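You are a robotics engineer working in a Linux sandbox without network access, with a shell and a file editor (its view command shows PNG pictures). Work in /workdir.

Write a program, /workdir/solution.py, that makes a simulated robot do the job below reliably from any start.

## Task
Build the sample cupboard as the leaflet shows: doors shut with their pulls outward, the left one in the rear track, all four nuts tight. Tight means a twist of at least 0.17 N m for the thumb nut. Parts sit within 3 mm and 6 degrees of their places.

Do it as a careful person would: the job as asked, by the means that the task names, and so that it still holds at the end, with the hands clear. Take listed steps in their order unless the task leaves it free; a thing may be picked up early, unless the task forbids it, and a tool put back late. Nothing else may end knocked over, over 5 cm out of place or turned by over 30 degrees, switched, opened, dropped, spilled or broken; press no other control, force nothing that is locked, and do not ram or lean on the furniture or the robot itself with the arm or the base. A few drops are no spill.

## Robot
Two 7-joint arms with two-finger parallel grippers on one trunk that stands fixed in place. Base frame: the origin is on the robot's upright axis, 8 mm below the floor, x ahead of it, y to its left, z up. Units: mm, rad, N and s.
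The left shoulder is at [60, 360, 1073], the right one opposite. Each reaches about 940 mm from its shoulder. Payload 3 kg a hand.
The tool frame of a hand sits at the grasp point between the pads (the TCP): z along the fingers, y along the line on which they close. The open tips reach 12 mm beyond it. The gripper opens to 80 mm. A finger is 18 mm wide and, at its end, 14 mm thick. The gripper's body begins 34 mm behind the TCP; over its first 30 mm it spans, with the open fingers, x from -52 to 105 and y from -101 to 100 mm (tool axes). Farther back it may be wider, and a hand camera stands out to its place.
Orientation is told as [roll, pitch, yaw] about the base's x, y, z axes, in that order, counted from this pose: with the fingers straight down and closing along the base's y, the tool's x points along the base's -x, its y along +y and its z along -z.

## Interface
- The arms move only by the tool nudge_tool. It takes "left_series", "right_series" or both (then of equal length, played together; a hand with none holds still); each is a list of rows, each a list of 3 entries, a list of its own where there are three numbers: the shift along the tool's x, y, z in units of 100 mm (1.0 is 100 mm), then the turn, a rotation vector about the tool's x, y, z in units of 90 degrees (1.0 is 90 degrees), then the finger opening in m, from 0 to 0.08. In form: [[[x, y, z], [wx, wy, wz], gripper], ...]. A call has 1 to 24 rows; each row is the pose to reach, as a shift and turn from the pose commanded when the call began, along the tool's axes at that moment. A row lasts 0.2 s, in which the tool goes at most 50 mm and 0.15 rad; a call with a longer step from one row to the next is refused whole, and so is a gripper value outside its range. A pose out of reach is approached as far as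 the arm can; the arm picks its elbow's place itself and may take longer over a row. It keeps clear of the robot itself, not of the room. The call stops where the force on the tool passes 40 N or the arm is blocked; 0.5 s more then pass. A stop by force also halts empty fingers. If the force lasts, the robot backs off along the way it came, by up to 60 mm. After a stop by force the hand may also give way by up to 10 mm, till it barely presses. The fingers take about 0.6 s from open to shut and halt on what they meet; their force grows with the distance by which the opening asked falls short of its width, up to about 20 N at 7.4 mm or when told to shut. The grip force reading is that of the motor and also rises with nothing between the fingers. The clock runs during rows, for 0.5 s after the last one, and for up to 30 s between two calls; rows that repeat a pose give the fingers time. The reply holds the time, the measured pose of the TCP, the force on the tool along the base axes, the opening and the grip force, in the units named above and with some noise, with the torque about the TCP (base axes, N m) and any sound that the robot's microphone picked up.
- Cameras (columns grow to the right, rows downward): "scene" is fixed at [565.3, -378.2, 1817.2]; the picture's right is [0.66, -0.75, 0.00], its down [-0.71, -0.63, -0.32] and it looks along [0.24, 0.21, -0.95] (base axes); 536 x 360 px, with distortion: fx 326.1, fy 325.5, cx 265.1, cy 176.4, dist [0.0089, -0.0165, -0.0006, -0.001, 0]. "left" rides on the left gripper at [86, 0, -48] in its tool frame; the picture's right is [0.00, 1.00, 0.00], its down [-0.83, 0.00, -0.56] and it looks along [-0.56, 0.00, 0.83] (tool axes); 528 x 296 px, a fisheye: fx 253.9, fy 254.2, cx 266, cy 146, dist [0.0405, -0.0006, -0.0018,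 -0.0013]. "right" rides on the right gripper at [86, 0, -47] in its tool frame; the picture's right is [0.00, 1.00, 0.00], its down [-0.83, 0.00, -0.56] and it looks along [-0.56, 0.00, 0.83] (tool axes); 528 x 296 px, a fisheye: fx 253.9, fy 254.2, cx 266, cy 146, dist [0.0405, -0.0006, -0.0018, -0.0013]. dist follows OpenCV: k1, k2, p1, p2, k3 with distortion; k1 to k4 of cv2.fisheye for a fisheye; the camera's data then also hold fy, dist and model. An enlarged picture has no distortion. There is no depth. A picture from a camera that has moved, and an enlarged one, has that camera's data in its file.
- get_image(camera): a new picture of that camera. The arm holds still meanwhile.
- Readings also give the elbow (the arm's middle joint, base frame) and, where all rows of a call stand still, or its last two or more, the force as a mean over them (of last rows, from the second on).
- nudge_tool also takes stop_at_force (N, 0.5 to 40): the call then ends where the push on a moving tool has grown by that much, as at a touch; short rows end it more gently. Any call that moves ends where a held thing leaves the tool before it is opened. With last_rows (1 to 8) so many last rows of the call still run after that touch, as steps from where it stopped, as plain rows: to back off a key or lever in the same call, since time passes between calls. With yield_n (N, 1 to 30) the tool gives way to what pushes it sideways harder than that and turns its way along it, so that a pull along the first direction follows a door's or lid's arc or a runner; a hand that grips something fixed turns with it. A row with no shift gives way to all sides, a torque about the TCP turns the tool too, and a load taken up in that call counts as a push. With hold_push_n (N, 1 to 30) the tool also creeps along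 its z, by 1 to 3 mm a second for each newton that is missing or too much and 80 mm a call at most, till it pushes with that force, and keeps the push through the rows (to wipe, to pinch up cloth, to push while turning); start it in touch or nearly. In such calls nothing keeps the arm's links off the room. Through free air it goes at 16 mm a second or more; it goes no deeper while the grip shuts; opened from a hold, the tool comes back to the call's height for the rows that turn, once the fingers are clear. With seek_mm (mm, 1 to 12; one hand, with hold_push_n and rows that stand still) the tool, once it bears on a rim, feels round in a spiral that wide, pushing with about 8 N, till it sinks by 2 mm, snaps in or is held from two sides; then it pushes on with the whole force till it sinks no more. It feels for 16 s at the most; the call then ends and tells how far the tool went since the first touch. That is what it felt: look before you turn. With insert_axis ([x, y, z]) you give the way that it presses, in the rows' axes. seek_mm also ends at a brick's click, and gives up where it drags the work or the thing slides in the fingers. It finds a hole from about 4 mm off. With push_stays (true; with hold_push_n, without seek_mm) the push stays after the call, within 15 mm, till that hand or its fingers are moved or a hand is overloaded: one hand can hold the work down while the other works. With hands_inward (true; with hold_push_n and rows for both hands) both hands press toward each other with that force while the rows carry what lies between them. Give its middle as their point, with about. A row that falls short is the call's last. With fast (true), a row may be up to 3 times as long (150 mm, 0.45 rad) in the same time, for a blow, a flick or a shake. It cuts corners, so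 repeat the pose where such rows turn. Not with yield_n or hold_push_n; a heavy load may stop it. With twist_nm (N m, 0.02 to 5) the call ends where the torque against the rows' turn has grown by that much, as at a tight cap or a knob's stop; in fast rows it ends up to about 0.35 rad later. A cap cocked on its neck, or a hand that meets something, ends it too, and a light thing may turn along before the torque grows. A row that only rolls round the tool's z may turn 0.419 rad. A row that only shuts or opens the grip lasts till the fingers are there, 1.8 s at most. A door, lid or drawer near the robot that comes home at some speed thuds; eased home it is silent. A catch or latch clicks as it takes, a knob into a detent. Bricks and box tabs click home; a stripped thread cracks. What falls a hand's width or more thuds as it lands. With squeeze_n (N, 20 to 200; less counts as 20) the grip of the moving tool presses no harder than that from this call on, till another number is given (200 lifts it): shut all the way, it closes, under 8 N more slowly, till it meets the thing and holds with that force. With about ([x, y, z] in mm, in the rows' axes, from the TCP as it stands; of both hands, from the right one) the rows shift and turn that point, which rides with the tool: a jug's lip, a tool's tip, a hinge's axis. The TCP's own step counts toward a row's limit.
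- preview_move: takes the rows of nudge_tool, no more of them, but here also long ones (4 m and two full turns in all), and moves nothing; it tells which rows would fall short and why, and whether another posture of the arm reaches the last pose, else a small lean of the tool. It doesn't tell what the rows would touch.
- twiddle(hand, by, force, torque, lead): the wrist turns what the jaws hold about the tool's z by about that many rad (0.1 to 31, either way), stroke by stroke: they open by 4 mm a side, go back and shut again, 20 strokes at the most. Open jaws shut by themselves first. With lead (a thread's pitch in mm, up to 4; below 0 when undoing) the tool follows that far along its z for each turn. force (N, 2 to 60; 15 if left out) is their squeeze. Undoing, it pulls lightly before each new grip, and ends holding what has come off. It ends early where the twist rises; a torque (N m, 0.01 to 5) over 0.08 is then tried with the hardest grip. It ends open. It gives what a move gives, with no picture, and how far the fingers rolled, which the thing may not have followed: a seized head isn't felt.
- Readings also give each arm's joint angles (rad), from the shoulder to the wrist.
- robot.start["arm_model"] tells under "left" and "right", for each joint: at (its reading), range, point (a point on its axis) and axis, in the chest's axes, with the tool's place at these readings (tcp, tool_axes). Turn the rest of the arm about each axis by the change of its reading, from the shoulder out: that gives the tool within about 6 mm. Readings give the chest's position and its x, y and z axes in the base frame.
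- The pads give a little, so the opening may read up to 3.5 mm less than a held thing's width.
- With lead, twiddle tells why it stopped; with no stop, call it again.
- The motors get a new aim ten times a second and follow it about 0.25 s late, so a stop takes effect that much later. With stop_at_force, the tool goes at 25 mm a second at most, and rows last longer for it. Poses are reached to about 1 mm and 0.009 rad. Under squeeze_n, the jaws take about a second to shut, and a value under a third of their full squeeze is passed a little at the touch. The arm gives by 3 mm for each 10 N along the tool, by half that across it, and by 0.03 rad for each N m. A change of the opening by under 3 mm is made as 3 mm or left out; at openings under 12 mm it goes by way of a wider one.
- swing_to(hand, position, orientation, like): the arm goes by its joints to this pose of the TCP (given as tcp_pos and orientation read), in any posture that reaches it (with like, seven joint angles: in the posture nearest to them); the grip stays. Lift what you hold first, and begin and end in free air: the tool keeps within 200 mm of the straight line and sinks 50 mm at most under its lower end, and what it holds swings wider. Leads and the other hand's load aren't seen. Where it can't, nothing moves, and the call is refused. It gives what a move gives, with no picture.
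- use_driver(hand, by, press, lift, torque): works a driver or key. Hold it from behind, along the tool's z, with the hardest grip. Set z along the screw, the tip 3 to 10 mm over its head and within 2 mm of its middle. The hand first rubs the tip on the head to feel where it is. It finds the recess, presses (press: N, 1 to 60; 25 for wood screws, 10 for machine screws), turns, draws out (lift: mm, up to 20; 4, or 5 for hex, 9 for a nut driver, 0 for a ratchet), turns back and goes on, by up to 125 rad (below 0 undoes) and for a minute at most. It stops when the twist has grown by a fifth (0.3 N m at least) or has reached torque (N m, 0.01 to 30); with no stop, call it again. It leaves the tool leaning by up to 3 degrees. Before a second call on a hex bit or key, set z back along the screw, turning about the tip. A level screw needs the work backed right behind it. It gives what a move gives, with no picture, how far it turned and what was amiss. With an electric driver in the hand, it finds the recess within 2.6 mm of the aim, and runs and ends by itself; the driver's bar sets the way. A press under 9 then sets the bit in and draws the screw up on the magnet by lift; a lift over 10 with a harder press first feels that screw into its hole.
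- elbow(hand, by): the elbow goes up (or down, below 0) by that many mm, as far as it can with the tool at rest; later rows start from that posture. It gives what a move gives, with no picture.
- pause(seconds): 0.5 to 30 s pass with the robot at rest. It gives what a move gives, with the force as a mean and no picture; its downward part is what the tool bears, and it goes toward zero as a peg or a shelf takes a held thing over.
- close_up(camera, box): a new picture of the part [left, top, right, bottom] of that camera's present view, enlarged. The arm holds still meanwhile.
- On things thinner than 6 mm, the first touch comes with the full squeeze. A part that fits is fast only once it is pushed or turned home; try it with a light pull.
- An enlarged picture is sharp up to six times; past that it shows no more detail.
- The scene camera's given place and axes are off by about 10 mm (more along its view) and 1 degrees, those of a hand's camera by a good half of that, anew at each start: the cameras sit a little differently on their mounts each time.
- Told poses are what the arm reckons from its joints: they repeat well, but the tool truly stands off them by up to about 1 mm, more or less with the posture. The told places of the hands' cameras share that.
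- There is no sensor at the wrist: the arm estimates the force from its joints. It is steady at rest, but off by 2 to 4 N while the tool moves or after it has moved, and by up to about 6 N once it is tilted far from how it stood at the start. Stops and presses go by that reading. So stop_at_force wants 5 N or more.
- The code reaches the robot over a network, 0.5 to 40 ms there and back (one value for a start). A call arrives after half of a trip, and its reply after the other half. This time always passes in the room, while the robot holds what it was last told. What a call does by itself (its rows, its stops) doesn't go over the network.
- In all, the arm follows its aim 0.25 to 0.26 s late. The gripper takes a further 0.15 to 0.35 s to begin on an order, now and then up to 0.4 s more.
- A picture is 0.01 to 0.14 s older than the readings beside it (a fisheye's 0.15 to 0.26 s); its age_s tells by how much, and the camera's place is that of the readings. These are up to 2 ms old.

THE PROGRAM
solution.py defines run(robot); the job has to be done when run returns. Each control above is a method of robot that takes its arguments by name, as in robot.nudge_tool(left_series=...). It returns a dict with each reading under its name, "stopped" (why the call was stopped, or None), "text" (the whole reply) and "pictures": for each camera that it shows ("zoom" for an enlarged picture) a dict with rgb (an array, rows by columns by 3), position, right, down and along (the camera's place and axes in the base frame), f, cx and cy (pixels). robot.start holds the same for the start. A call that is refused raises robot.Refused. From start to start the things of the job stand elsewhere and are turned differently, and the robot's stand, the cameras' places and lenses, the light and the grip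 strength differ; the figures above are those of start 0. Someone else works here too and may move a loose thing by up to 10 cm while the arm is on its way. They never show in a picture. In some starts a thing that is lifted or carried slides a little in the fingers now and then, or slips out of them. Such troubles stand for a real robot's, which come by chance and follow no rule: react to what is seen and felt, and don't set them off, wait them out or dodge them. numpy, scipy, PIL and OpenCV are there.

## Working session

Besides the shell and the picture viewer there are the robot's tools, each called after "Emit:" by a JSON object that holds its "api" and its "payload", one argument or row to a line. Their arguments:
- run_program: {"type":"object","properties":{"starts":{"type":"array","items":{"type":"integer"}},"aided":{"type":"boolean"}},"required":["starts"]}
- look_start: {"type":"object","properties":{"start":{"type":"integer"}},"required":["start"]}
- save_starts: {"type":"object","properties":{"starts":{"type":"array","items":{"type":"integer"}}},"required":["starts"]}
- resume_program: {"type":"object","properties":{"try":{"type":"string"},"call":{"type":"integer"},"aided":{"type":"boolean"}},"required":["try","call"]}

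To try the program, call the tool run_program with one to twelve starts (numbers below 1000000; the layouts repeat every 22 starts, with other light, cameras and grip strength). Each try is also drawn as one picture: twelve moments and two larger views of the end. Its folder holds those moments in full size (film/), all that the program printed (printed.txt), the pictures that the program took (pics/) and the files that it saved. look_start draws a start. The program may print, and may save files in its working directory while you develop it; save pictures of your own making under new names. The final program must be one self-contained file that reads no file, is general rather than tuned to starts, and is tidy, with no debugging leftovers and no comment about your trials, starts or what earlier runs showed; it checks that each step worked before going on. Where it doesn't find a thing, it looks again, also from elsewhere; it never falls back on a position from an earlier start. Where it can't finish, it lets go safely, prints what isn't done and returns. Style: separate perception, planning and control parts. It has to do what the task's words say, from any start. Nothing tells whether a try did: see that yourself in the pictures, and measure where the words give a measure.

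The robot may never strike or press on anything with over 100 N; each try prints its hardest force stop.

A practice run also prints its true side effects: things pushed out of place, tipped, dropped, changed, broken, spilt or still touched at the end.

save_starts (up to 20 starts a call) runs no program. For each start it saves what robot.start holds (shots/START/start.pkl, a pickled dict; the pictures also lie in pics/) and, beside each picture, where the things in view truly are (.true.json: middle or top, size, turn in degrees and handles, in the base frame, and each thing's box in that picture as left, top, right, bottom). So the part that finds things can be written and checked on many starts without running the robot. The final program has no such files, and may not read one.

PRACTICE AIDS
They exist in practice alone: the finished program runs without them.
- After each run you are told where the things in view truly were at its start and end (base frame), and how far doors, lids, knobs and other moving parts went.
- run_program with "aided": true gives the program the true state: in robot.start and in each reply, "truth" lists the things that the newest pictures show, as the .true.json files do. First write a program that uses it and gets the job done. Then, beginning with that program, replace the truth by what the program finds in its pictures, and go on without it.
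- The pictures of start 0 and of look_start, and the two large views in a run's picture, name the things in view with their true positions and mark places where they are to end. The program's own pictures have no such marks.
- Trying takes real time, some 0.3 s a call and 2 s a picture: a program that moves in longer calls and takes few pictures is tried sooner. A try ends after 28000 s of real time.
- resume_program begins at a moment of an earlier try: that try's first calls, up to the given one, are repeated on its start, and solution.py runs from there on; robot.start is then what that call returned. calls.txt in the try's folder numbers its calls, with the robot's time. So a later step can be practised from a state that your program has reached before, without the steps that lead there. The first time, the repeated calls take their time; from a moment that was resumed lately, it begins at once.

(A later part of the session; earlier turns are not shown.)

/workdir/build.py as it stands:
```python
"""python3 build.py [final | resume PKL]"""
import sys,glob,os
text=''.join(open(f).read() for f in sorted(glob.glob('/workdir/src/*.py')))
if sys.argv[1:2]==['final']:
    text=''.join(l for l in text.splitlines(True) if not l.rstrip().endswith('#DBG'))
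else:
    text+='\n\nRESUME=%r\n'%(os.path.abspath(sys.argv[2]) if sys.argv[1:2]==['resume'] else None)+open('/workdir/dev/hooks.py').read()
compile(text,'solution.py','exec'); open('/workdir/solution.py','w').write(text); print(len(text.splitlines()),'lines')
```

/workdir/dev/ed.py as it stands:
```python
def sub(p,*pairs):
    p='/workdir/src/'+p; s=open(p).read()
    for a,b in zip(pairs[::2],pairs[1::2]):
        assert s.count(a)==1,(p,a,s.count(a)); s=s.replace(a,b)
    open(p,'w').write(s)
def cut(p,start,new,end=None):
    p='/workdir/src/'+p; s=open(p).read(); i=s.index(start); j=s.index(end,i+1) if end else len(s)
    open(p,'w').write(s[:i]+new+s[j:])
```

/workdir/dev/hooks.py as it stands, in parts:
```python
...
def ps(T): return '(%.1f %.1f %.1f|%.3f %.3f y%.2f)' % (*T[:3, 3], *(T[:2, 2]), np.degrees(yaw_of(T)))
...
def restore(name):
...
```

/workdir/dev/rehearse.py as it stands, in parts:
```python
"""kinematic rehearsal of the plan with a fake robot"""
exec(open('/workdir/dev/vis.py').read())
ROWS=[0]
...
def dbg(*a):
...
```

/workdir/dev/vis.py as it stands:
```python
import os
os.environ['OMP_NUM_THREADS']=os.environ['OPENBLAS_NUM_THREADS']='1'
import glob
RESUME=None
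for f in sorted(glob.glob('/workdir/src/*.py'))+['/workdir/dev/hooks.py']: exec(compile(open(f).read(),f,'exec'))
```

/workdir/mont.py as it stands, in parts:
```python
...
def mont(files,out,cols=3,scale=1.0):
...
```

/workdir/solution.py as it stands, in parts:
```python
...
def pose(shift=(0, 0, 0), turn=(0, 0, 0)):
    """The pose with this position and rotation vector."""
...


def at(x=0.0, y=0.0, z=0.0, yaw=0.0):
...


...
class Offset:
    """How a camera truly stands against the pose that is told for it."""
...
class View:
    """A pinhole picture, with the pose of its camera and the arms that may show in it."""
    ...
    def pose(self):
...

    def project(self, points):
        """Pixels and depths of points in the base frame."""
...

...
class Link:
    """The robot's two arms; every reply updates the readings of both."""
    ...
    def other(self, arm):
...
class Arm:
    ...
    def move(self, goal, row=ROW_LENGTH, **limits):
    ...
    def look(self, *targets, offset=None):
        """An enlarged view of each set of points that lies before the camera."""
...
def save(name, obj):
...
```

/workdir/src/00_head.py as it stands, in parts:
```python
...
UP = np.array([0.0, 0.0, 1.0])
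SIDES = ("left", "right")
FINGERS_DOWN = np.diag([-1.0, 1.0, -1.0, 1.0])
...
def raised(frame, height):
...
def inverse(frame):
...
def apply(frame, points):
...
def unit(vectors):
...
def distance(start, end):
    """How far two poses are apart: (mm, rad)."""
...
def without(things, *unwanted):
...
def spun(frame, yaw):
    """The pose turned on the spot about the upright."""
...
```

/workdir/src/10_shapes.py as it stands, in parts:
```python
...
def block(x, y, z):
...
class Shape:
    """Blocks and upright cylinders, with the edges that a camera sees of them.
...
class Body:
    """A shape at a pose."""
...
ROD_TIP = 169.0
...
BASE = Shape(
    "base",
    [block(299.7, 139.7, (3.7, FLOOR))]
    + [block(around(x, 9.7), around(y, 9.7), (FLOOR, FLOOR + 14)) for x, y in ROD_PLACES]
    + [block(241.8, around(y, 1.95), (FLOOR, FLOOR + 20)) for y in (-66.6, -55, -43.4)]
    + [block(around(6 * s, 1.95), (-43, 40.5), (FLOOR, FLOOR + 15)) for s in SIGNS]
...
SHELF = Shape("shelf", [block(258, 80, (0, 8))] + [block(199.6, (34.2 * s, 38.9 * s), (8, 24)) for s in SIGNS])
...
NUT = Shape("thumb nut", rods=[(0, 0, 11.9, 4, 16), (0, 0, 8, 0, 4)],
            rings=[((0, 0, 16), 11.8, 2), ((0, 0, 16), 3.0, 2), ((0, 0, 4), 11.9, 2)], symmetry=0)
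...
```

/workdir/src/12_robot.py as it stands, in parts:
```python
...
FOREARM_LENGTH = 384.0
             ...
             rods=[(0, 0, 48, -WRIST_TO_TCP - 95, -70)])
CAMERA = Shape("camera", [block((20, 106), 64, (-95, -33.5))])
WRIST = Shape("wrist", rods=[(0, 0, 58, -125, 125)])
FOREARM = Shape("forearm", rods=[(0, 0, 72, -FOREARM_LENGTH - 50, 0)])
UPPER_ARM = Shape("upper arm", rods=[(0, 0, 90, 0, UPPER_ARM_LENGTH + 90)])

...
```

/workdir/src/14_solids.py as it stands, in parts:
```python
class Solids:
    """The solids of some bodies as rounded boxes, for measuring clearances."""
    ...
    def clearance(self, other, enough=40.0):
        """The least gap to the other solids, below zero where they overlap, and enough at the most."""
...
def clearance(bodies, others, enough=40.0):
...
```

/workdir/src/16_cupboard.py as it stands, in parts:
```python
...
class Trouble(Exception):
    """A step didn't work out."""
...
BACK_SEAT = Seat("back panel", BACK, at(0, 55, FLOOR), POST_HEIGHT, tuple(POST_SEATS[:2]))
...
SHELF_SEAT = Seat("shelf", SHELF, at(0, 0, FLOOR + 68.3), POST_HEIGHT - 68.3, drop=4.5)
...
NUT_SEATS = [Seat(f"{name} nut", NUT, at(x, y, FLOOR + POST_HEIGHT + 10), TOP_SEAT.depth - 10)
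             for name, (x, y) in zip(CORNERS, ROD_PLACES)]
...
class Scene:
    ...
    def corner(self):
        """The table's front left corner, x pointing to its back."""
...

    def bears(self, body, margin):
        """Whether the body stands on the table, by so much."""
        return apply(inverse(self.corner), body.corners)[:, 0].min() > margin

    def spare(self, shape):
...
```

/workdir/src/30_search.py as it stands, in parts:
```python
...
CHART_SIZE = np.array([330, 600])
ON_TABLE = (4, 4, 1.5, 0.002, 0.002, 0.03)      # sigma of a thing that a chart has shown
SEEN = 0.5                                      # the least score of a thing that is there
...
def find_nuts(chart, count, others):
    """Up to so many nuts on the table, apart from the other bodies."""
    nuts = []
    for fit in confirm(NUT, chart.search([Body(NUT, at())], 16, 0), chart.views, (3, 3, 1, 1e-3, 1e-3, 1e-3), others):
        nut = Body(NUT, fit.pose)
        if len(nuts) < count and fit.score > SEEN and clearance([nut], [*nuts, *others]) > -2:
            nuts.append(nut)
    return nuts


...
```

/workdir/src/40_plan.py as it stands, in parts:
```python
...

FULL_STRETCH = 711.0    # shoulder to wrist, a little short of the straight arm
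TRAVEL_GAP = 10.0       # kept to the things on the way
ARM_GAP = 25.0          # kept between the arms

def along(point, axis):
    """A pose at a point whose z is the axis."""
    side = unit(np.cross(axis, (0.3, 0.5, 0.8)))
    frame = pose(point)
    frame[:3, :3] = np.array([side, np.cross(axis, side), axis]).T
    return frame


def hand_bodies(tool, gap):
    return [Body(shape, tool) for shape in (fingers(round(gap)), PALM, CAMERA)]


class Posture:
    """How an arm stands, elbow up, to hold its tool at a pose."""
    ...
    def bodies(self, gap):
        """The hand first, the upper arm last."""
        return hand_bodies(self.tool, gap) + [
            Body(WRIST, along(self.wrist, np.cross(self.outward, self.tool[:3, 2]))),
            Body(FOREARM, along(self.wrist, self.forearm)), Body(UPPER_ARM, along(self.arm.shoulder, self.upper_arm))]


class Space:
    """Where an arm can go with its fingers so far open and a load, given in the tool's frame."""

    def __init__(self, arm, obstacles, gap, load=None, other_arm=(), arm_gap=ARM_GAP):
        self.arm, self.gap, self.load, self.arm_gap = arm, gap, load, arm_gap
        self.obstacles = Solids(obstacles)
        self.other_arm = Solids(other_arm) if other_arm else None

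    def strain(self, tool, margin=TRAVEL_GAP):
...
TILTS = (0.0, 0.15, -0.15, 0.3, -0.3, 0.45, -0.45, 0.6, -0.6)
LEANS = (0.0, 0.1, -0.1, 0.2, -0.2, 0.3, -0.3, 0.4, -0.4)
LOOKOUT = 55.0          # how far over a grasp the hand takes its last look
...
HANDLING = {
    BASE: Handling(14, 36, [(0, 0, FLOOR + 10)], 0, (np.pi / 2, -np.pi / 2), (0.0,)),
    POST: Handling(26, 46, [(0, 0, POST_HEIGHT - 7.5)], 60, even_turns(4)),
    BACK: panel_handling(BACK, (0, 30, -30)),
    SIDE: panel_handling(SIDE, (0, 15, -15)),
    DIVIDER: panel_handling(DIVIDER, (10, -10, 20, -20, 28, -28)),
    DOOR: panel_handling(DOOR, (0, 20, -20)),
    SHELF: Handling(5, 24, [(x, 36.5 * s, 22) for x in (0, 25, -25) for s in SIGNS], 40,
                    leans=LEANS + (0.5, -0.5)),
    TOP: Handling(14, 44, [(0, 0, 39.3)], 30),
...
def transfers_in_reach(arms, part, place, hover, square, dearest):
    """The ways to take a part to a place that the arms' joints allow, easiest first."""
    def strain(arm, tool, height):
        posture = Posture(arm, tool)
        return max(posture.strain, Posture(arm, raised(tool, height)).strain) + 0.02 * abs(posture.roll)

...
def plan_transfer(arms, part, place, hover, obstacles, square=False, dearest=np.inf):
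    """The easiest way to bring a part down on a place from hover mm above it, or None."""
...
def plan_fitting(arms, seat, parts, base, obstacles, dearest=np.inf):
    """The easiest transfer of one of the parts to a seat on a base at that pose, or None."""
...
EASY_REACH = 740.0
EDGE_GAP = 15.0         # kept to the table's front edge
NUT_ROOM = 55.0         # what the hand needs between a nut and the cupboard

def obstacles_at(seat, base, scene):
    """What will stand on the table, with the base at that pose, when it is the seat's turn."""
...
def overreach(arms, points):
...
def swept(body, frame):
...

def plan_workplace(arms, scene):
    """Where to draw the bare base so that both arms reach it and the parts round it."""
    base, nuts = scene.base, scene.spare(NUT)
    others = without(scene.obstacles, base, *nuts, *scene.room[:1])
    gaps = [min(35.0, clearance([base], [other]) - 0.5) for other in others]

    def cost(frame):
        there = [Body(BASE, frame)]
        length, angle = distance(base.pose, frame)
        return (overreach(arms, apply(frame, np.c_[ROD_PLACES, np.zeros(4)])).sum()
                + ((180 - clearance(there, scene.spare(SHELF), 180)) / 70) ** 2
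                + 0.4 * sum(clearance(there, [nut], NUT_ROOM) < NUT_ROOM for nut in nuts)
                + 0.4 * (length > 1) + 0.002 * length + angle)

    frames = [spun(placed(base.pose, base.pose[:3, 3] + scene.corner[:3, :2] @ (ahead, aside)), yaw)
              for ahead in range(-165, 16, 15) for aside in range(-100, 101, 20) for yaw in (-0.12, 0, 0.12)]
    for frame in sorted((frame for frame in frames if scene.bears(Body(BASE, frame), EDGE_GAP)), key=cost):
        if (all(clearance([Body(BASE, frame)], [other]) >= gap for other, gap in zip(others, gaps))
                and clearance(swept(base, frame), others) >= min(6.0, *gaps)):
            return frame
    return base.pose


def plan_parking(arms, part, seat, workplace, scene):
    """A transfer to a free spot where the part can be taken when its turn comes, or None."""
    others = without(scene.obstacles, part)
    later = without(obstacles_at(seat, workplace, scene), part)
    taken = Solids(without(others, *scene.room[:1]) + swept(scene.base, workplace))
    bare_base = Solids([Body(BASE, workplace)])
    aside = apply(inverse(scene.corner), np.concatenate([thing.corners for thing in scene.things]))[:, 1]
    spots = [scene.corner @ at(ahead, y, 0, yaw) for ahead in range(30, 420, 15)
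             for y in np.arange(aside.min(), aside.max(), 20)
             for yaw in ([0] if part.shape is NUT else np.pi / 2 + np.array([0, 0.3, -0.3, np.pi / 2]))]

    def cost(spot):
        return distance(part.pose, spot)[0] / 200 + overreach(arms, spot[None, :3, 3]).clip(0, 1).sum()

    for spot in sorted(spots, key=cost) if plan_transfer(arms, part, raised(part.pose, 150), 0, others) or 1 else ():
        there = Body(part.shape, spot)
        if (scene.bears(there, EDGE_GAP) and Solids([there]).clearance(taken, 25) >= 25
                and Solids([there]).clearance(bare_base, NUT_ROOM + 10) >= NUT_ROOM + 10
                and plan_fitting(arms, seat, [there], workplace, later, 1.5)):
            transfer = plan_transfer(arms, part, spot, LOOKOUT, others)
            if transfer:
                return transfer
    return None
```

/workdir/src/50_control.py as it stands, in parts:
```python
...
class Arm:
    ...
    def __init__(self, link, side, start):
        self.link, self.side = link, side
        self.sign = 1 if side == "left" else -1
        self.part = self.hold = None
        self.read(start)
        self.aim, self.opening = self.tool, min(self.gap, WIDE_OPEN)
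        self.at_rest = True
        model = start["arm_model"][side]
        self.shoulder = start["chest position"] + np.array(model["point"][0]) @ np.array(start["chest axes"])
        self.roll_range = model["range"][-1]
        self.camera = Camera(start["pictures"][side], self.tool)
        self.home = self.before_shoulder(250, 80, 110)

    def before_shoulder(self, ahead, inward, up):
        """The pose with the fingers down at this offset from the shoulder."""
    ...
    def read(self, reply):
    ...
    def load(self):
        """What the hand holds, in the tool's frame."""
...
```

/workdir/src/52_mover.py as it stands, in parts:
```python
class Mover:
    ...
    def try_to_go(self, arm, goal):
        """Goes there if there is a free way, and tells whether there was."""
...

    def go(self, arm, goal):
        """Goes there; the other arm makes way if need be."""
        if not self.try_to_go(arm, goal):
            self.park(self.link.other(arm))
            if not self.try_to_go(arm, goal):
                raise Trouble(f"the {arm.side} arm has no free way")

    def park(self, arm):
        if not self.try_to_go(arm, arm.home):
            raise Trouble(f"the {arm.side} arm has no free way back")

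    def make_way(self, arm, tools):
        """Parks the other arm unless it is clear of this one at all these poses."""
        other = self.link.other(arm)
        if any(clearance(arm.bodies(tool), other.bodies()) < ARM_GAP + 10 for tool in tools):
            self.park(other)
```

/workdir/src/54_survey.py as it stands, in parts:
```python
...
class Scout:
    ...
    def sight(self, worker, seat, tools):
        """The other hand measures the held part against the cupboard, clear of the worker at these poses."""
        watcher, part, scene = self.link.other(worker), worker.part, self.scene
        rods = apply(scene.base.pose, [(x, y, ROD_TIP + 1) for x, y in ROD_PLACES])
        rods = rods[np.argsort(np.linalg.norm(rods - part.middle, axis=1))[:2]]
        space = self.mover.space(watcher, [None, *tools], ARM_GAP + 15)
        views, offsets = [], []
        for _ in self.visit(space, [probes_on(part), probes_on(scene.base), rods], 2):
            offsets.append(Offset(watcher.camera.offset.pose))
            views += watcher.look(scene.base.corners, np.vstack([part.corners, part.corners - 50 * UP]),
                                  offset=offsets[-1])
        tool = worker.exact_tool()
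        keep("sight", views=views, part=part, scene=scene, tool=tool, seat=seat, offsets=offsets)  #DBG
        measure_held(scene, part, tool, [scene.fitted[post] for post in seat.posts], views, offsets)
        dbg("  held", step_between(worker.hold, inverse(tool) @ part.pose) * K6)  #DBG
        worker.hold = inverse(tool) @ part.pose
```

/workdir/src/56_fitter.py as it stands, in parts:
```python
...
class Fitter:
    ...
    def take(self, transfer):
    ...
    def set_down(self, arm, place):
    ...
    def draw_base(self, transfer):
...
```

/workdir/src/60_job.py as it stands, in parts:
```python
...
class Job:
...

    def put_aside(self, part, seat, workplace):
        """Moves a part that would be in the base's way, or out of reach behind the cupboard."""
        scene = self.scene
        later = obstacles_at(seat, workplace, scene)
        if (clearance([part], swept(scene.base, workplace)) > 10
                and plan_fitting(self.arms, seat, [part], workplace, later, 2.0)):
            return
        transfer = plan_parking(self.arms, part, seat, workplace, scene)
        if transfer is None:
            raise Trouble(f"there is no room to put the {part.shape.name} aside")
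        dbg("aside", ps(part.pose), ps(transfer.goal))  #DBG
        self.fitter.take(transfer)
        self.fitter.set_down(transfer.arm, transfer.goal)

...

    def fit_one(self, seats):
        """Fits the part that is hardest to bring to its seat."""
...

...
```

View /tmp/a.png

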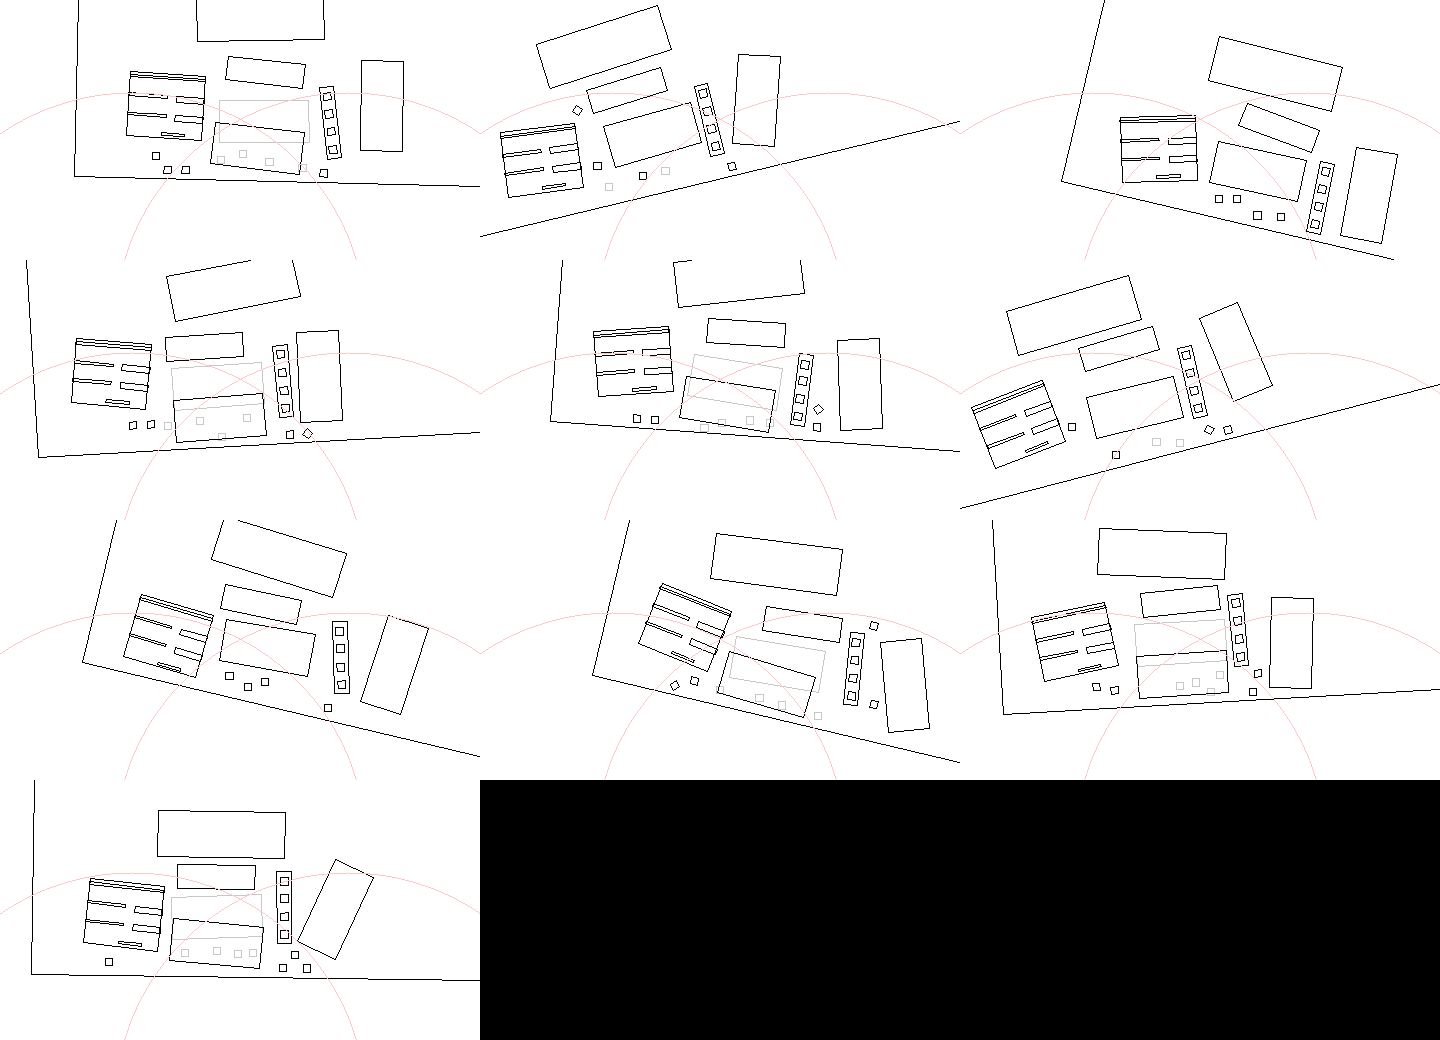

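```bash
cd /workdir && cat >> dev/hooks.py <<'EOF'
def blockers(arm, tool, gap, obstacles, margin, load=None):
    P = Posture(arm, tool)
    if P.strain == np.inf: return ['posture %.0f b%.2f r%.2f' % (P.stretch, P.bend, P.spare_roll)]
    return ['%s/%s %.0f' % (b.shape.name, o.shape.name, c) for b in P.bodies(gap) + ([Body(load.shape, tool @ load.pose)] if load else []) for o in obstacles for c in [clearance([b], [o])] if c < margin]
def why(arms, part, place, hover, obstacles, square=False, n=6):
    others = without(obstacles, part); out = []
    for T in itertools.islice(transfers_in_reach(arms, part, place, hover, square, np.inf), 60):
        o = HANDLING[part.shape].opening
        a, b = blockers(T.arm, part.pose @ T.pick, o, others, 2), blockers(T.arm, T.goal @ T.grasp, o, others, 1)
        own = min(clearance(hand_bodies(part.pose @ g, 0)[1:], [part]) for g in (T.pick, T.grasp))
        out.append((-min([own] + [float(x.split()[-1]) for x in a + b]), '%s %.2f %s own %.0f pick %s put %s' % (T.arm.side, T.cost, ps(T.pick @ FINGERS_DOWN), own, a[:3], b[:3])))
    print(len(out), 'options'); [print('  ', o[1]) for o in sorted(out)[:n]]
EOF
cat > /tmp/d.py <<'EOF'
__name__='x'
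exec(open('/workdir/dev/rehearse.py').read())
for S,seat in ((110,SHELF_SEAT),(119,SHELF_SEAT),(122,SHELF_SEAT),(126,BACK_SEAT)):
    scene,link=restore(f'/tmp/S{S}.pkl'); arms=link.arms; W=plan_workplace(arms,scene); scene.loose=without(scene.loose,*scene.spare(NUT))
    print(S); why(arms,scene.spare(seat.shape)[0],raised(W@seat.pose,seat.drop),seat.hover,obstacles_at(seat,W,scene),n=4)
for S in (113,121,122):
    scene,link=restore(f'/tmp/S{S}.pkl'); arms=link.arms
    for nut in scene.spare(NUT):
        if not plan_transfer(arms,nut,nut.pose,55,scene.obstacles): print(S,ps(nut.pose)); why(arms,nut,raised(nut.pose,200),0,scene.obstacles,n=2)
scene,link=restore(f'/tmp/S115.pkl'); a,b=link.arms; print(blockers(a,a.aim,80,scene.obstacles+b.bodies(),25))
EOF
python3 /tmp/d.py
```

```text
110
60 options
   right 2.15 (25.0 -37.5 24.3|0.000 -0.389 y180.00) own 33 pick ['wrist/base -6', 'wrist/corner post -3'] put ['fingers/back panel -11', 'camera/corner post 1']
   right 2.35 (0.0 -37.7 24.2|0.000 -0.479 y180.00) own 33 pick ['fingers/table 2', 'wrist/base -1', 'wrist/corner post -2'] put ['fingers/back panel -11']
   right 2.65 (24.6 -37.7 24.2|-0.149 -0.474 y175.86) own 29 pick ['fingers/table 0', 'palm/table -0'] put ['fingers/back panel -11', 'palm/back panel -3']
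   right 2.15 (25.4 -37.2 24.4|0.149 -0.292 y-177.44) own 22 pick ['wrist/base -12', 'wrist/corner post -8', 'forearm/base -2'] put ['fingers/back panel -11', 'palm/back panel -3', 'camera/base -8']
119
60 options
   right 3.38 (26.4 -37.1 24.0|0.565 -0.244 y11.43) own 6 pick ['wrist/base -22', 'wrist/corner post -23', 'wrist/back panel -6'] put ['palm/back panel -14']
   right 2.20 (25.4 -37.2 24.4|0.149 -0.292 y-177.44) own 22 pick ['wrist/base -25', 'wrist/corner post -12', 'wrist/back panel -10'] put ['palm/back panel -3', 'camera/base -8', 'camera/corner post -15']
   right 2.16 (25.0 -37.5 24.3|0.000 -0.389 y180.00) own 33 pick ['wrist/base -29', 'wrist/corner post -16', 'wrist/back panel -25'] put ['camera/corner post 1']
   right 2.62 (24.6 -37.7 24.2|-0.149 -0.474 y175.86) own 29 pick ['fingers/table 2', 'palm/table 1', 'wrist/base -21'] put ['palm/back panel -3']
122
60 options
   right 1.41 (25.0 -37.0 24.5|0.000 -0.199 y180.00) own 34 pick ['wrist/back panel 2'] put ['camera/corner post 1']
   right 1.44 (0.4 -37.0 24.4|0.149 -0.196 y-178.28) own 19 pick ['wrist/back panel -1'] put ['palm/back panel -3']
   right 1.62 (0.7 -36.7 24.4|0.296 -0.095 y-178.23) own 4 pick ['wrist/corner post 1'] put ['palm/back panel -7', 'camera/corner post 1']
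   right 1.96 (24.6 -37.2 24.4|-0.149 -0.292 y177.44) own 29 pick ['palm/back panel 1', 'wrist/back panel -7'] put ['palm/back panel -3']
126
18 options
   left 2.99 (-30.4 -1.0 123.7|-0.149 -0.385 y176.63) own 23 pick ['palm/door 2'] put []
   left 2.98 (0.7 -0.9 123.6|0.296 -0.372 y6.87) own 18 pick ['palm/side panel -1'] put []
   left 2.76 (30.4 -1.0 123.7|0.149 -0.385 y3.37) own 23 pick ['palm/side panel -2'] put []
   left 3.67 (-29.3 -0.9 123.6|0.296 -0.372 y6.87) own 18 pick ['palm/door -2'] put []
113 (593.6 408.5 731.4|-0.000 0.000 y0.00)
60 options
   left 0.28 (0.0 0.0 14.0|0.000 0.000 y67.50) own 31 pick ['palm/side panel -0'] put []
   left 0.31 (0.0 0.0 14.0|0.000 0.000 y67.50) own 31 pick ['palm/side panel -0'] put []
121 (589.1 426.1 745.5|-0.000 -0.000 y-0.00)
60 options
   left 0.29 (0.0 0.0 14.0|0.000 0.000 y112.50) own 31 pick ['palm/side panel -8', 'palm/side panel 1'] put []
   left 0.29 (0.3 -0.3 14.0|0.106 -0.106 y-45.00) own 30 pick ['palm/base 1', 'palm/side panel -8', 'palm/side panel -1'] put []
122 (519.1 -292.4 728.6|-0.000 0.000 y0.00)
60 options
   right 0.39 (0.3 -0.1 14.0|0.138 -0.057 y-22.50) own 30 pick ['fingers/table 2'] put []
   right 0.40 (0.3 -0.1 14.0|0.138 -0.057 y-22.50) own 30 pick ['fingers/table 2'] put []
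[]
```

```bash
cd /workdir && python3 - <<'EOF'
exec(open('/workdir/dev/ed.py').read())
sub('40_plan.py',' if plan_transfer(arms, part, raised(part.pose, 150), 0, others) or 1 else ():',':')
EOF
python3 build.py && cat >> solution.py <<'EOF'
def _run(robot):
    link = Link(robot); out=[]
    for arm in link.arms:
        arm.move(raised(arm.aim, 60)); arm.move(arm.home)
    for arm in link.arms:
        w = link.other(arm); g = arm.sign
        T = at(740, 60*g, 1000, -0.4*g + np.pi/2*g) @ FINGERS_DOWN
        arm.move(raised(T,30)); arm.move(T); P = Posture(arm, T)
        pts = P.wrist + np.array(list(itertools.product((-130,130),repeat=3)))
        for x,y,z,pitch in ((520,-330,1180,0.9),(690,-330,1080,0.9),(500,-200,1420,0.3)):
            yaw=np.arctan2(P.wrist[1]-y*g, P.wrist[0]-x)
            w.move(at(x,y*g,z,yaw) @ pose(turn=(0,-pitch,0)) @ FINGERS_DOWN)
            out.append((arm.side, w.look(pts), arm.tool, robot.pause(seconds=.5)[arm.side+'_joint angles']))
        w.move(w.home)
        p=robot.start['pictures']['scene']; px=View(p,Offset(at())).project(pts)[0]
        box=np.r_[px.min(0),px.max(0)].clip(0,[536,360,536,360])
        out.append((arm.side,[View(robot.close_up(camera='scene',box=box.tolist())['pictures']['zoom'],Offset(at()))],arm.tool,out[-1][3]))
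        arm.move(arm.home)
    save('arm.pkl',(out,link,robot.start['arm_model']))
EOF
```

```text
2059 lines
```

Emit:
{"api": "run_program", "payload": {
  "starts": [119],
  "aided": true
}}

```text
start 119: the program ran to its end; ended at 53 s after 38 calls; force stops 0; side effects: none; picture: runs/010_start119/film.png
truly, at the start (base frame, mm): cupboard base middle [740.0, -51.0, 815.0], turned -99.0 degrees; corner post middle [625.0, -261.0, 808.0], turned -97.0 degrees; corner post middle [684.0, -269.0, 808.0], turned -97.0 degrees; corner post middle [744.0, -277.0, 808.0], turned -97.0 degrees; corner post middle [803.0, -284.0, 808.0], turned -97.0 degrees; back panel middle [901.0, 295.0, 804.0], turned -86.0 degrees; side panel middle [777.0, 205.0, 804.0], turned -86.0 degrees; sliding door middle [773.0, 347.0, 803.0], turned -86.0 degrees; side panel middle [839.0, 210.0, 804.0], turned -86.0 degrees; sliding door middle [835.0, 352.0, 803.0], turned -86.0 degrees; divider panel middle [718.0, 251.0, 774.0], turned -86.0 degrees; lipped shelf middle [903.0, -88.0, 743.0], turned -95.0 degrees; cupboard top middle [731.0, -467.0, 764.0], turned -178.0 degrees; thumb nut middle [586.0, 51.0, 739.0], turned -34.0 degrees; thumb nut middle [604.0, -7.0, 739.0], turned 101.0 degrees; thumb nut middle [612.0, -102.0, 739.0], turned -83.0 degrees
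truly, at the end (base frame, mm): cupboard base middle [740.0, -51.0, 815.0], turned -99.0 degrees; corner post middle [625.0, -261.0, 808.0], turned -97.0 degrees; corner post middle [684.0, -269.0, 808.0], turned -97.0 degrees; corner post middle [744.0, -277.0, 808.0], turned -97.0 degrees; corner post middle [803.0, -284.0, 808.0], turned -97.0 degrees; back panel middle [901.0, 295.0, 804.0], turned -86.0 degrees; side panel middle [777.0, 205.0, 804.0], turned -86.0 degrees; sliding door middle [773.0, 347.0, 803.0], turned -86.0 degrees; side panel middle [839.0, 210.0, 804.0], turned -86.0 degrees; sliding door middle [835.0, 352.0, 803.0], turned -86.0 degrees; divider panel middle [718.0, 251.0, 774.0], turned -86.0 degrees; lipped shelf middle [903.0, -88.0, 743.0], turned -95.0 degrees; cupboard top middle [731.0, -467.0, 764.0], turned -178.0 degrees; thumb nut middle [586.0, 51.0, 739.0], turned -34.0 degrees; thumb nut middle [604.0, -7.0, 739.0], turned 101.0 degrees; thumb nut middle [612.0, -102.0, 739.0], turned -83.0 degrees
```

```bash
cd /workdir && cat > dev/arm.py <<'EOF'
exec(open('/workdir/dev/vis.py').read())
out,link,model=restore('runs/010_start119/arm.pkl'); ims=[]
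def chain(m,q):
    T=at(0,0,1073); res=[]
    for a,p,ax,v in zip(m['at'],m['point'],m['axis'],q):
        res.append((apply(T,p),T[:3,:3]@ax)); T=T@pose(p,np.array(ax)*(v-a))@at(*-np.array(p))
    return res
for side,V,tool,q in out:
    if not V: continue
    v=V[0]; im=np.clip(v.image,0,255).astype(np.uint8)[:,:,::-1].copy(); J=chain(model[side],q)
    W=np.eye(4); W[:3,3]=J[5][0]; W[:3,2]=J[5][1]; W[:3,0]=J[4][1]; W[:3,1]=np.cross(W[:3,2],W[:3,0])
    P=Posture(link.arms[SIDES.index(side)],tool)
    if len(ims)%4==0: print(side,q,W[:3,3],P.wrist,W[:3,2],np.cross(P.outward,tool[:3,2]),W[:3,0],P.forearm)
    def line(pts,c): cv2.polylines(im,[np.int32(v.project(apply(W,pts))[0])],False,c,1)
    a=np.linspace(0,6.3,40)
    for z,c in ((-100,(255,0,0)),(-50,(255,255,0)),(50,(0,255,255)),(100,(0,0,255))): line(np.c_[50*np.cos(a),50*np.sin(a),z+0*a],c)
    line([(0,0,-125),(0,0,125)],(0,255,0)); line([(0,0,0),(-384,0,0)],(0,255,0))
    for x in (-120,-240): line(np.c_[x+0*a,60*np.cos(a),60*np.sin(a)],(255,0,255))
    ims.append(im)
mont(ims,'/tmp/a.png',4,0.85)
EOF
python3 dev/arm.py
```

```text
left [0.255, 0.712, 0.239, 1.22, -0.168, 1.229, 1.667] [ 662.64  101.49 1207.49] [ 659.61   94.88 1207.5 ] [0.47 0.88 0.  ] [0.41 0.91 0.  ] [-0.83  0.45  0.34] [ 0.86 -0.38 -0.34]
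right [0.536, 0.707, -0.182, 1.222, 0.129, 1.225, 1.524] [ 658.39  -92.02 1206.81] [ 659.77  -95.95 1207.5 ] [-0.35  0.94  0.  ] [-0.4   0.92  0.  ] [ 0.88  0.33 -0.34] [ 0.86  0.38 -0.34]
```

View /tmp/a.png

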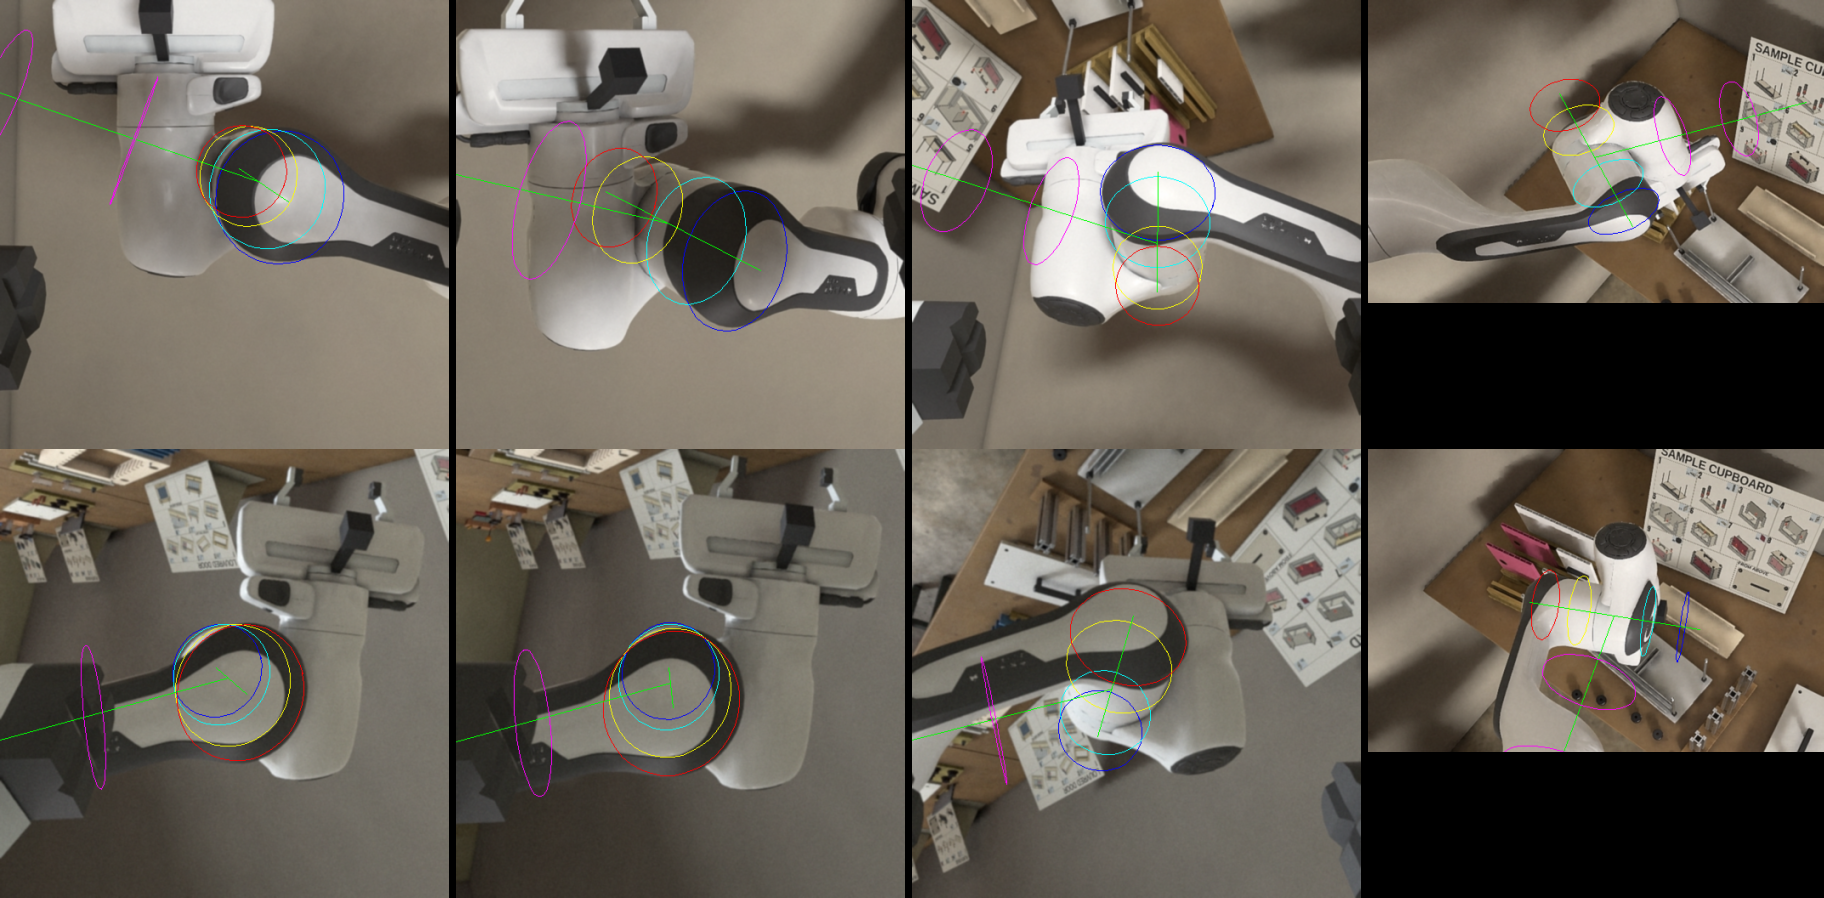

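```bash
cd /workdir && python3 - <<'EOF'
exec(open('/workdir/dev/ed.py').read())
cut('12_robot.py','CAMERA = ','''CAMERA = Shape("camera", [block((20, 106), 64, (-95, -33.5))], rods=[(45, 45 * s, 24, -150, -100) for s in SIGNS])
# Seen from the wrist, the elbow lies towards -z and the other arm towards +y.
WRIST = Shape("wrist", rods=[(0, 0, 52, -135, 65)])
FOREARM = Shape("forearm", rods=[(0, 90, 42, -270, 40), (0, 45, 52, -330, -130), (0, 0, 62, -FOREARM_LENGTH - 60, -150)])
''','UPPER_ARM = ')
cut('40_plan.py','def along','''def along(point, z, y):
    """A pose at a point, with these axes."""
    frame = pose(point)
    frame[:3, :3] = np.array([np.cross(y, z), y, z]).T
    return frame


''','def hand_bodies')
cut('40_plan.py','        return hand_bodies(self.tool, gap) + [','''        forearm = along(self.wrist, self.forearm, self.arm.sign * np.cross(self.tool[:3, 2], self.outward))
        upper_arm = along(self.arm.shoulder, self.upper_arm, unit(np.cross(self.upper_arm, UP)))
        return hand_bodies(self.tool, gap) + [Body(WRIST, forearm @ pose(turn=(np.pi / 2, 0, 0))),
                                              Body(FOREARM, forearm), Body(UPPER_ARM, upper_arm)]


''','class Space')
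sub('40_plan.py','FULL_STRETCH = 711.0','FULL_STRETCH = 715.0',
'LEANS = (0.0, 0.1, -0.1, 0.2, -0.2, 0.3, -0.3, 0.4, -0.4)','LEANS = tuple(np.linspace(-0.42, 0.42, 15))',
'''[(x, 36.5 * s, 22) for x in (0, 25, -25) for s in SIGNS], 40,
                    leans=LEANS + (0.5, -0.5)),''','''[(x, 36.5 * s, 22) for x in (0, 20, -20, 45, -45, 70, -70) for s in SIGNS], 40,
                    tilts=TILTS[:3], leans=LEANS),''',
'+ 0.02 * abs(posture.roll)','+ 0.02 * abs(posture.roll) + (\n            max(0.0, -arm.sign * tool[1, 3]) / 400) ** 2',
'EDGE_GAP = 15.0 ','EDGE_GAP = 8.0  ','NUT_ROOM = 55.0         # what the hand needs between a nut and the cupboard','NUT_ROOM = 35.0         # what a tilted hand needs between a nut and the cupboard')
cut('40_plan.py','def plan_workplace','''def is_in_the_way(nut, base, workplace):
    return clearance([nut], [Body(BASE, workplace)]) < NUT_ROOM or clearance([nut], swept(base, workplace)) < 6


def plan_workplace(arms, scene, movable):
    """Where to draw the bare base so that both arms reach it and the shelf; the movable nuts may make way."""
    base = scene.base
    others = without(scene.obstacles, base, *movable, *scene.room[:1])
    gaps = [min(NUT_ROOM, clearance([base], [other]) - 0.5) for other in others]

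    def cost(frame):
        there = [Body(BASE, frame)]
        length, angle = distance(base.pose, frame)
        return (overreach(arms, apply(frame, np.c_[ROD_PLACES, np.zeros(4)])).sum()
                + ((160 - clearance(there, scene.spare(SHELF), 160)) / 45) ** 2
                + 0.3 * sum(clearance(there, [nut]) < NUT_ROOM for nut in movable) + 0.002 * length + angle)

    frames = []
    for aside, yaw in itertools.product(range(-100, 101, 20), (0, -0.07, 0.07, -0.15, 0.15)):
        frame = spun(at(*aside * scene.corner[:3, 1]) @ base.pose, yaw)
        spare = scene.edge_gap(Body(BASE, frame)) - EDGE_GAP
        frames += [at(*-ahead * scene.corner[:3, 0]) @ frame for ahead in np.linspace(min(0, spare), spare, 8)]
    for frame in sorted(frames, key=cost):
        if (all(clearance([Body(BASE, frame)], [other]) >= gap for other, gap in zip(others, gaps))
                and clearance(swept(base, frame), others) >= min(6.0, *gaps)):
            return frame
    return base.pose


def plan_parking(arms, part, seats, workplace, scene):
    """A transfer to a free spot from where the part can go to one of the seats in its turn, or None."""
    others = without(scene.obstacles, part)
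    arms_now = [arm for arm in arms if plan_transfer([arm], part, part.pose, LOOKOUT, others)]
    later = without(obstacles_at(seats[0], workplace, scene), part)
    taken = Solids(without(others, *scene.room[:1]) + swept(scene.base, workplace))
    cupboard = Solids([Body(BASE, workplace)])
    aside = apply(inverse(scene.corner), np.concatenate([thing.corners for thing in scene.things]))[:, 1]
    spots = [scene.corner @ at(ahead, y, 0, yaw) for ahead in range(30, 420, 15)
             for y in np.arange(aside.min() - 30, aside.max() + 30, 20)
             for yaw in ([0] if part.shape is NUT else np.pi / 2 + np.array([0, 0.3, -0.3, np.pi / 2]))]

    def cost(spot):
        return np.linalg.norm((part.pose - spot)[:3, 3]) / 200 + overreach(arms, spot[None, :3, 3]).clip(0, 0.5).sum()

    for spot in sorted(spots, key=cost) if arms_now else ():
        there = Body(part.shape, spot)
        if (scene.edge_gap(there) > EDGE_GAP and overreach(arms_now, spot[None, :3, 3]).min() < 3
                and Solids([there]).clearance(cupboard, 55) >= 55 and Solids([there]).clearance(taken, 14) >= 14):
            transfer = (any(plan_fitting(arms, seat, [there], workplace, later, 1.5) for seat in seats)
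                        and plan_transfer(arms_now, part, spot, LOOKOUT, others))
            if transfer:
                return transfer
    return None


''')
sub('16_cupboard.py','''    def bears(self, body, margin):
        """Whether the body stands on the table, by so much."""
        return apply(inverse(self.corner), body.corners)[:, 0].min() > margin
''','''    def edge_gap(self, body):
        """How far a body keeps from the table's front edge."""
        return apply(inverse(self.corner), body.corners)[:, 0].min()
''')
sub('30_search.py','(3, 3, 1, 1e-3, 1e-3, 1e-3)','(3, 3, 0.1, 1e-3, 1e-3, 1e-3)','ON_TABLE = (4, 4, 1.5, 0.002, 0.002, 0.03)  ','ON_TABLE = (4, 4, 0.2, 0.001, 0.001, 0.03)  ')
sub('50_control.py','self.home = self.before_shoulder(250, 80, 110)','self.homes = [self.before_shoulder(250, inward, 110) for inward in (80, -30, -150)]')
cut('52_mover.py','    def go(','''    def go(self, arm, goal):
        """Goes there; the other arm makes way if need be."""
        other = self.link.other(arm)
        for home in [None, *other.homes]:
            if (home is None or self.try_to_go(other, home)) and self.try_to_go(arm, goal):
                return
        raise Trouble(f"the {arm.side} arm has no free way")

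    def park(self, arm):
        self.go(arm, arm.homes[0])

    def make_way(self, arm, tools):
        """Takes the other arm back, as far as it takes to be clear of this one at all these poses."""
        other = self.link.other(arm)
        for home in other.homes:
            if any(clearance(arm.bodies(tool), other.bodies()) < ARM_GAP + 10 for tool in tools):
                self.try_to_go(other, home)


''')
sub('54_survey.py','''        rods = apply(scene.base.pose, [(x, y, ROD_TIP + 1) for x, y in ROD_PLACES])
        rods = rods[np.argsort(np.linalg.norm(rods - part.middle, axis=1))[:2]]
''','''        rods = apply(scene.base.pose, [(x + 4 * s, y + 4 * s, ROD_TIP - down)
                                       for x, y in ROD_PLACES for s in SIGNS for down in (0, 8, 16)])
        apart = np.linalg.norm((rods - part.middle)[:, :2], axis=1)
        rods = rods[apart < apart.min() + 40]
''')
cut('60_job.py','    def put_aside','''    def put_aside(self, part, seats, workplace):
        """Moves a part to where it is out of the way and can be taken in its turn; tells whether there was room."""
        transfer = plan_parking(self.arms, part, seats, workplace, self.scene)
        if transfer:
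            dbg("aside", ps(part.pose), ps(transfer.goal))  #DBG
            self.fitter.take(transfer)
            self.fitter.set_down(transfer.arm, transfer.goal)
        return bool(transfer)

    def make_room(self):
        """Draws the bare base to where both arms reach it, away from the shelf."""
        scene, movable = self.scene, self.scene.spare(NUT)
        workplace = plan_workplace(self.arms, scene, movable)
        while nuts := [nut for nut in movable if is_in_the_way(nut, scene.base, workplace)]:
            movable.remove(nuts[0])
            if not self.put_aside(nuts[0], NUT_SEATS, workplace):
                workplace = plan_workplace(self.arms, scene, movable)
        dbg("workplace", ps(scene.base.pose), ps(workplace))  #DBG
        transfer = plan_transfer(self.arms, scene.base, workplace, 0, scene.obstacles)
        if transfer and distance(scene.base.pose, workplace)[0] > 10:
            self.fitter.draw_base(transfer)

    def plan(self, seat, parts):
        """The transfer of one of the parts to the seat; where there is none, a part is set nearer first."""
        scene = self.scene
        for part in [None, *parts]:
            if part is None or self.put_aside(part, [seat], scene.base.pose):
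                transfer = plan_fitting(self.arms, seat, parts, scene.base.pose, scene.obstacles)
                if transfer:
                    return transfer
        raise Trouble(f"no arm can bring the {seat.name} to its place")

''','    def fit_one')
EOF
(python3 dev/t5.py 110 113 115 118 119 >/dev/null; timeout 500 python3 dev/rehearse.py 110 113 115 118 119) & python3 dev/t5.py 121 122 126 128 130 > /dev/null; timeout 500 python3 dev/rehearse.py 121 122 126 128 130; wait; python3 mont.py /tmp/a.png 3 1 /tmp/map1*.png
```

```text
Traceback (most recent call last):
  File "/workdir/dev/rehearse.py", line 33, in <module>
    if not scene.fitted: job.make_room()
                         ~~~~~~~~~~~~~^^
  File "/workdir/src/60_job.py", line 30, in make_room
    if not self.put_aside(nuts[0], NUT_SEATS, workplace):
           ~~~~~~~~~~~~~~^^^^^^^^^^^^^^^^^^^^^^^^^^^^^^^
  File "/workdir/src/60_job.py", line 20, in put_aside
    self.fitter.take(transfer)
    ~~~~~~~~~~~~~~~~^^^^^^^^^^
  File "/workdir/src/56_fitter.py", line 41, in take
    self.grasp(transfer)
    ~~~~~~~~~~^^^^^^^^^^
  File "/workdir/src/56_fitter.py", line 23, in grasp
    self.mover.make_way(arm, [pick, raised(pick, 200), raised(transfer.goal @ transfer.grasp, 150)])
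    ~~~~~~~~~~~~~~~~~~~^^^^^^^^^^^^^^^^^^^^^^^^^^^^^^^^^^^^^^^^^^^^^^^^^^^^^^^^^^^^^^^^^^^^^^^^^^^^^
  File "/workdir/src/52_mover.py", line 34, in make_way
    for home in other.homes:
                ^^^^^^^^^^^
AttributeError: 'Arm' object has no attribute 'homes'. Did you mean: 'home'?
Traceback (most recent call last):
  File "/workdir/dev/rehearse.py", line 33, in <module>
    if not scene.fitted: job.make_room()
                         ~~~~~~~~~~~~~^^
  File "/workdir/src/60_job.py", line 30, in make_room
    if not self.put_aside(nuts[0], NUT_SEATS, workplace):
           ~~~~~~~~~~~~~~^^^^^^^^^^^^^^^^^^^^^^^^^^^^^^^
  File "/workdir/src/60_job.py", line 20, in put_aside
    self.fitter.take(transfer)
    ~~~~~~~~~~~~~~~~^^^^^^^^^^
  File "/workdir/src/56_fitter.py", line 41, in take
    self.grasp(transfer)
    ~~~~~~~~~~^^^^^^^^^^
  File "/workdir/src/56_fitter.py", line 23, in grasp
    self.mover.make_way(arm, [pick, raised(pick, 200), raised(transfer.goal @ transfer.grasp, 150)])
    ~~~~~~~~~~~~~~~~~~~^^^^^^^^^^^^^^^^^^^^^^^^^^^^^^^^^^^^^^^^^^^^^^^^^^^^^^^^^^^^^^^^^^^^^^^^^^^^^
  File "/workdir/src/52_mover.py", line 34, in make_way
    for home in other.homes:
                ^^^^^^^^^^^
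AttributeError: 'Arm' object has no attribute 'homes'. Did you mean: 'home'?
```

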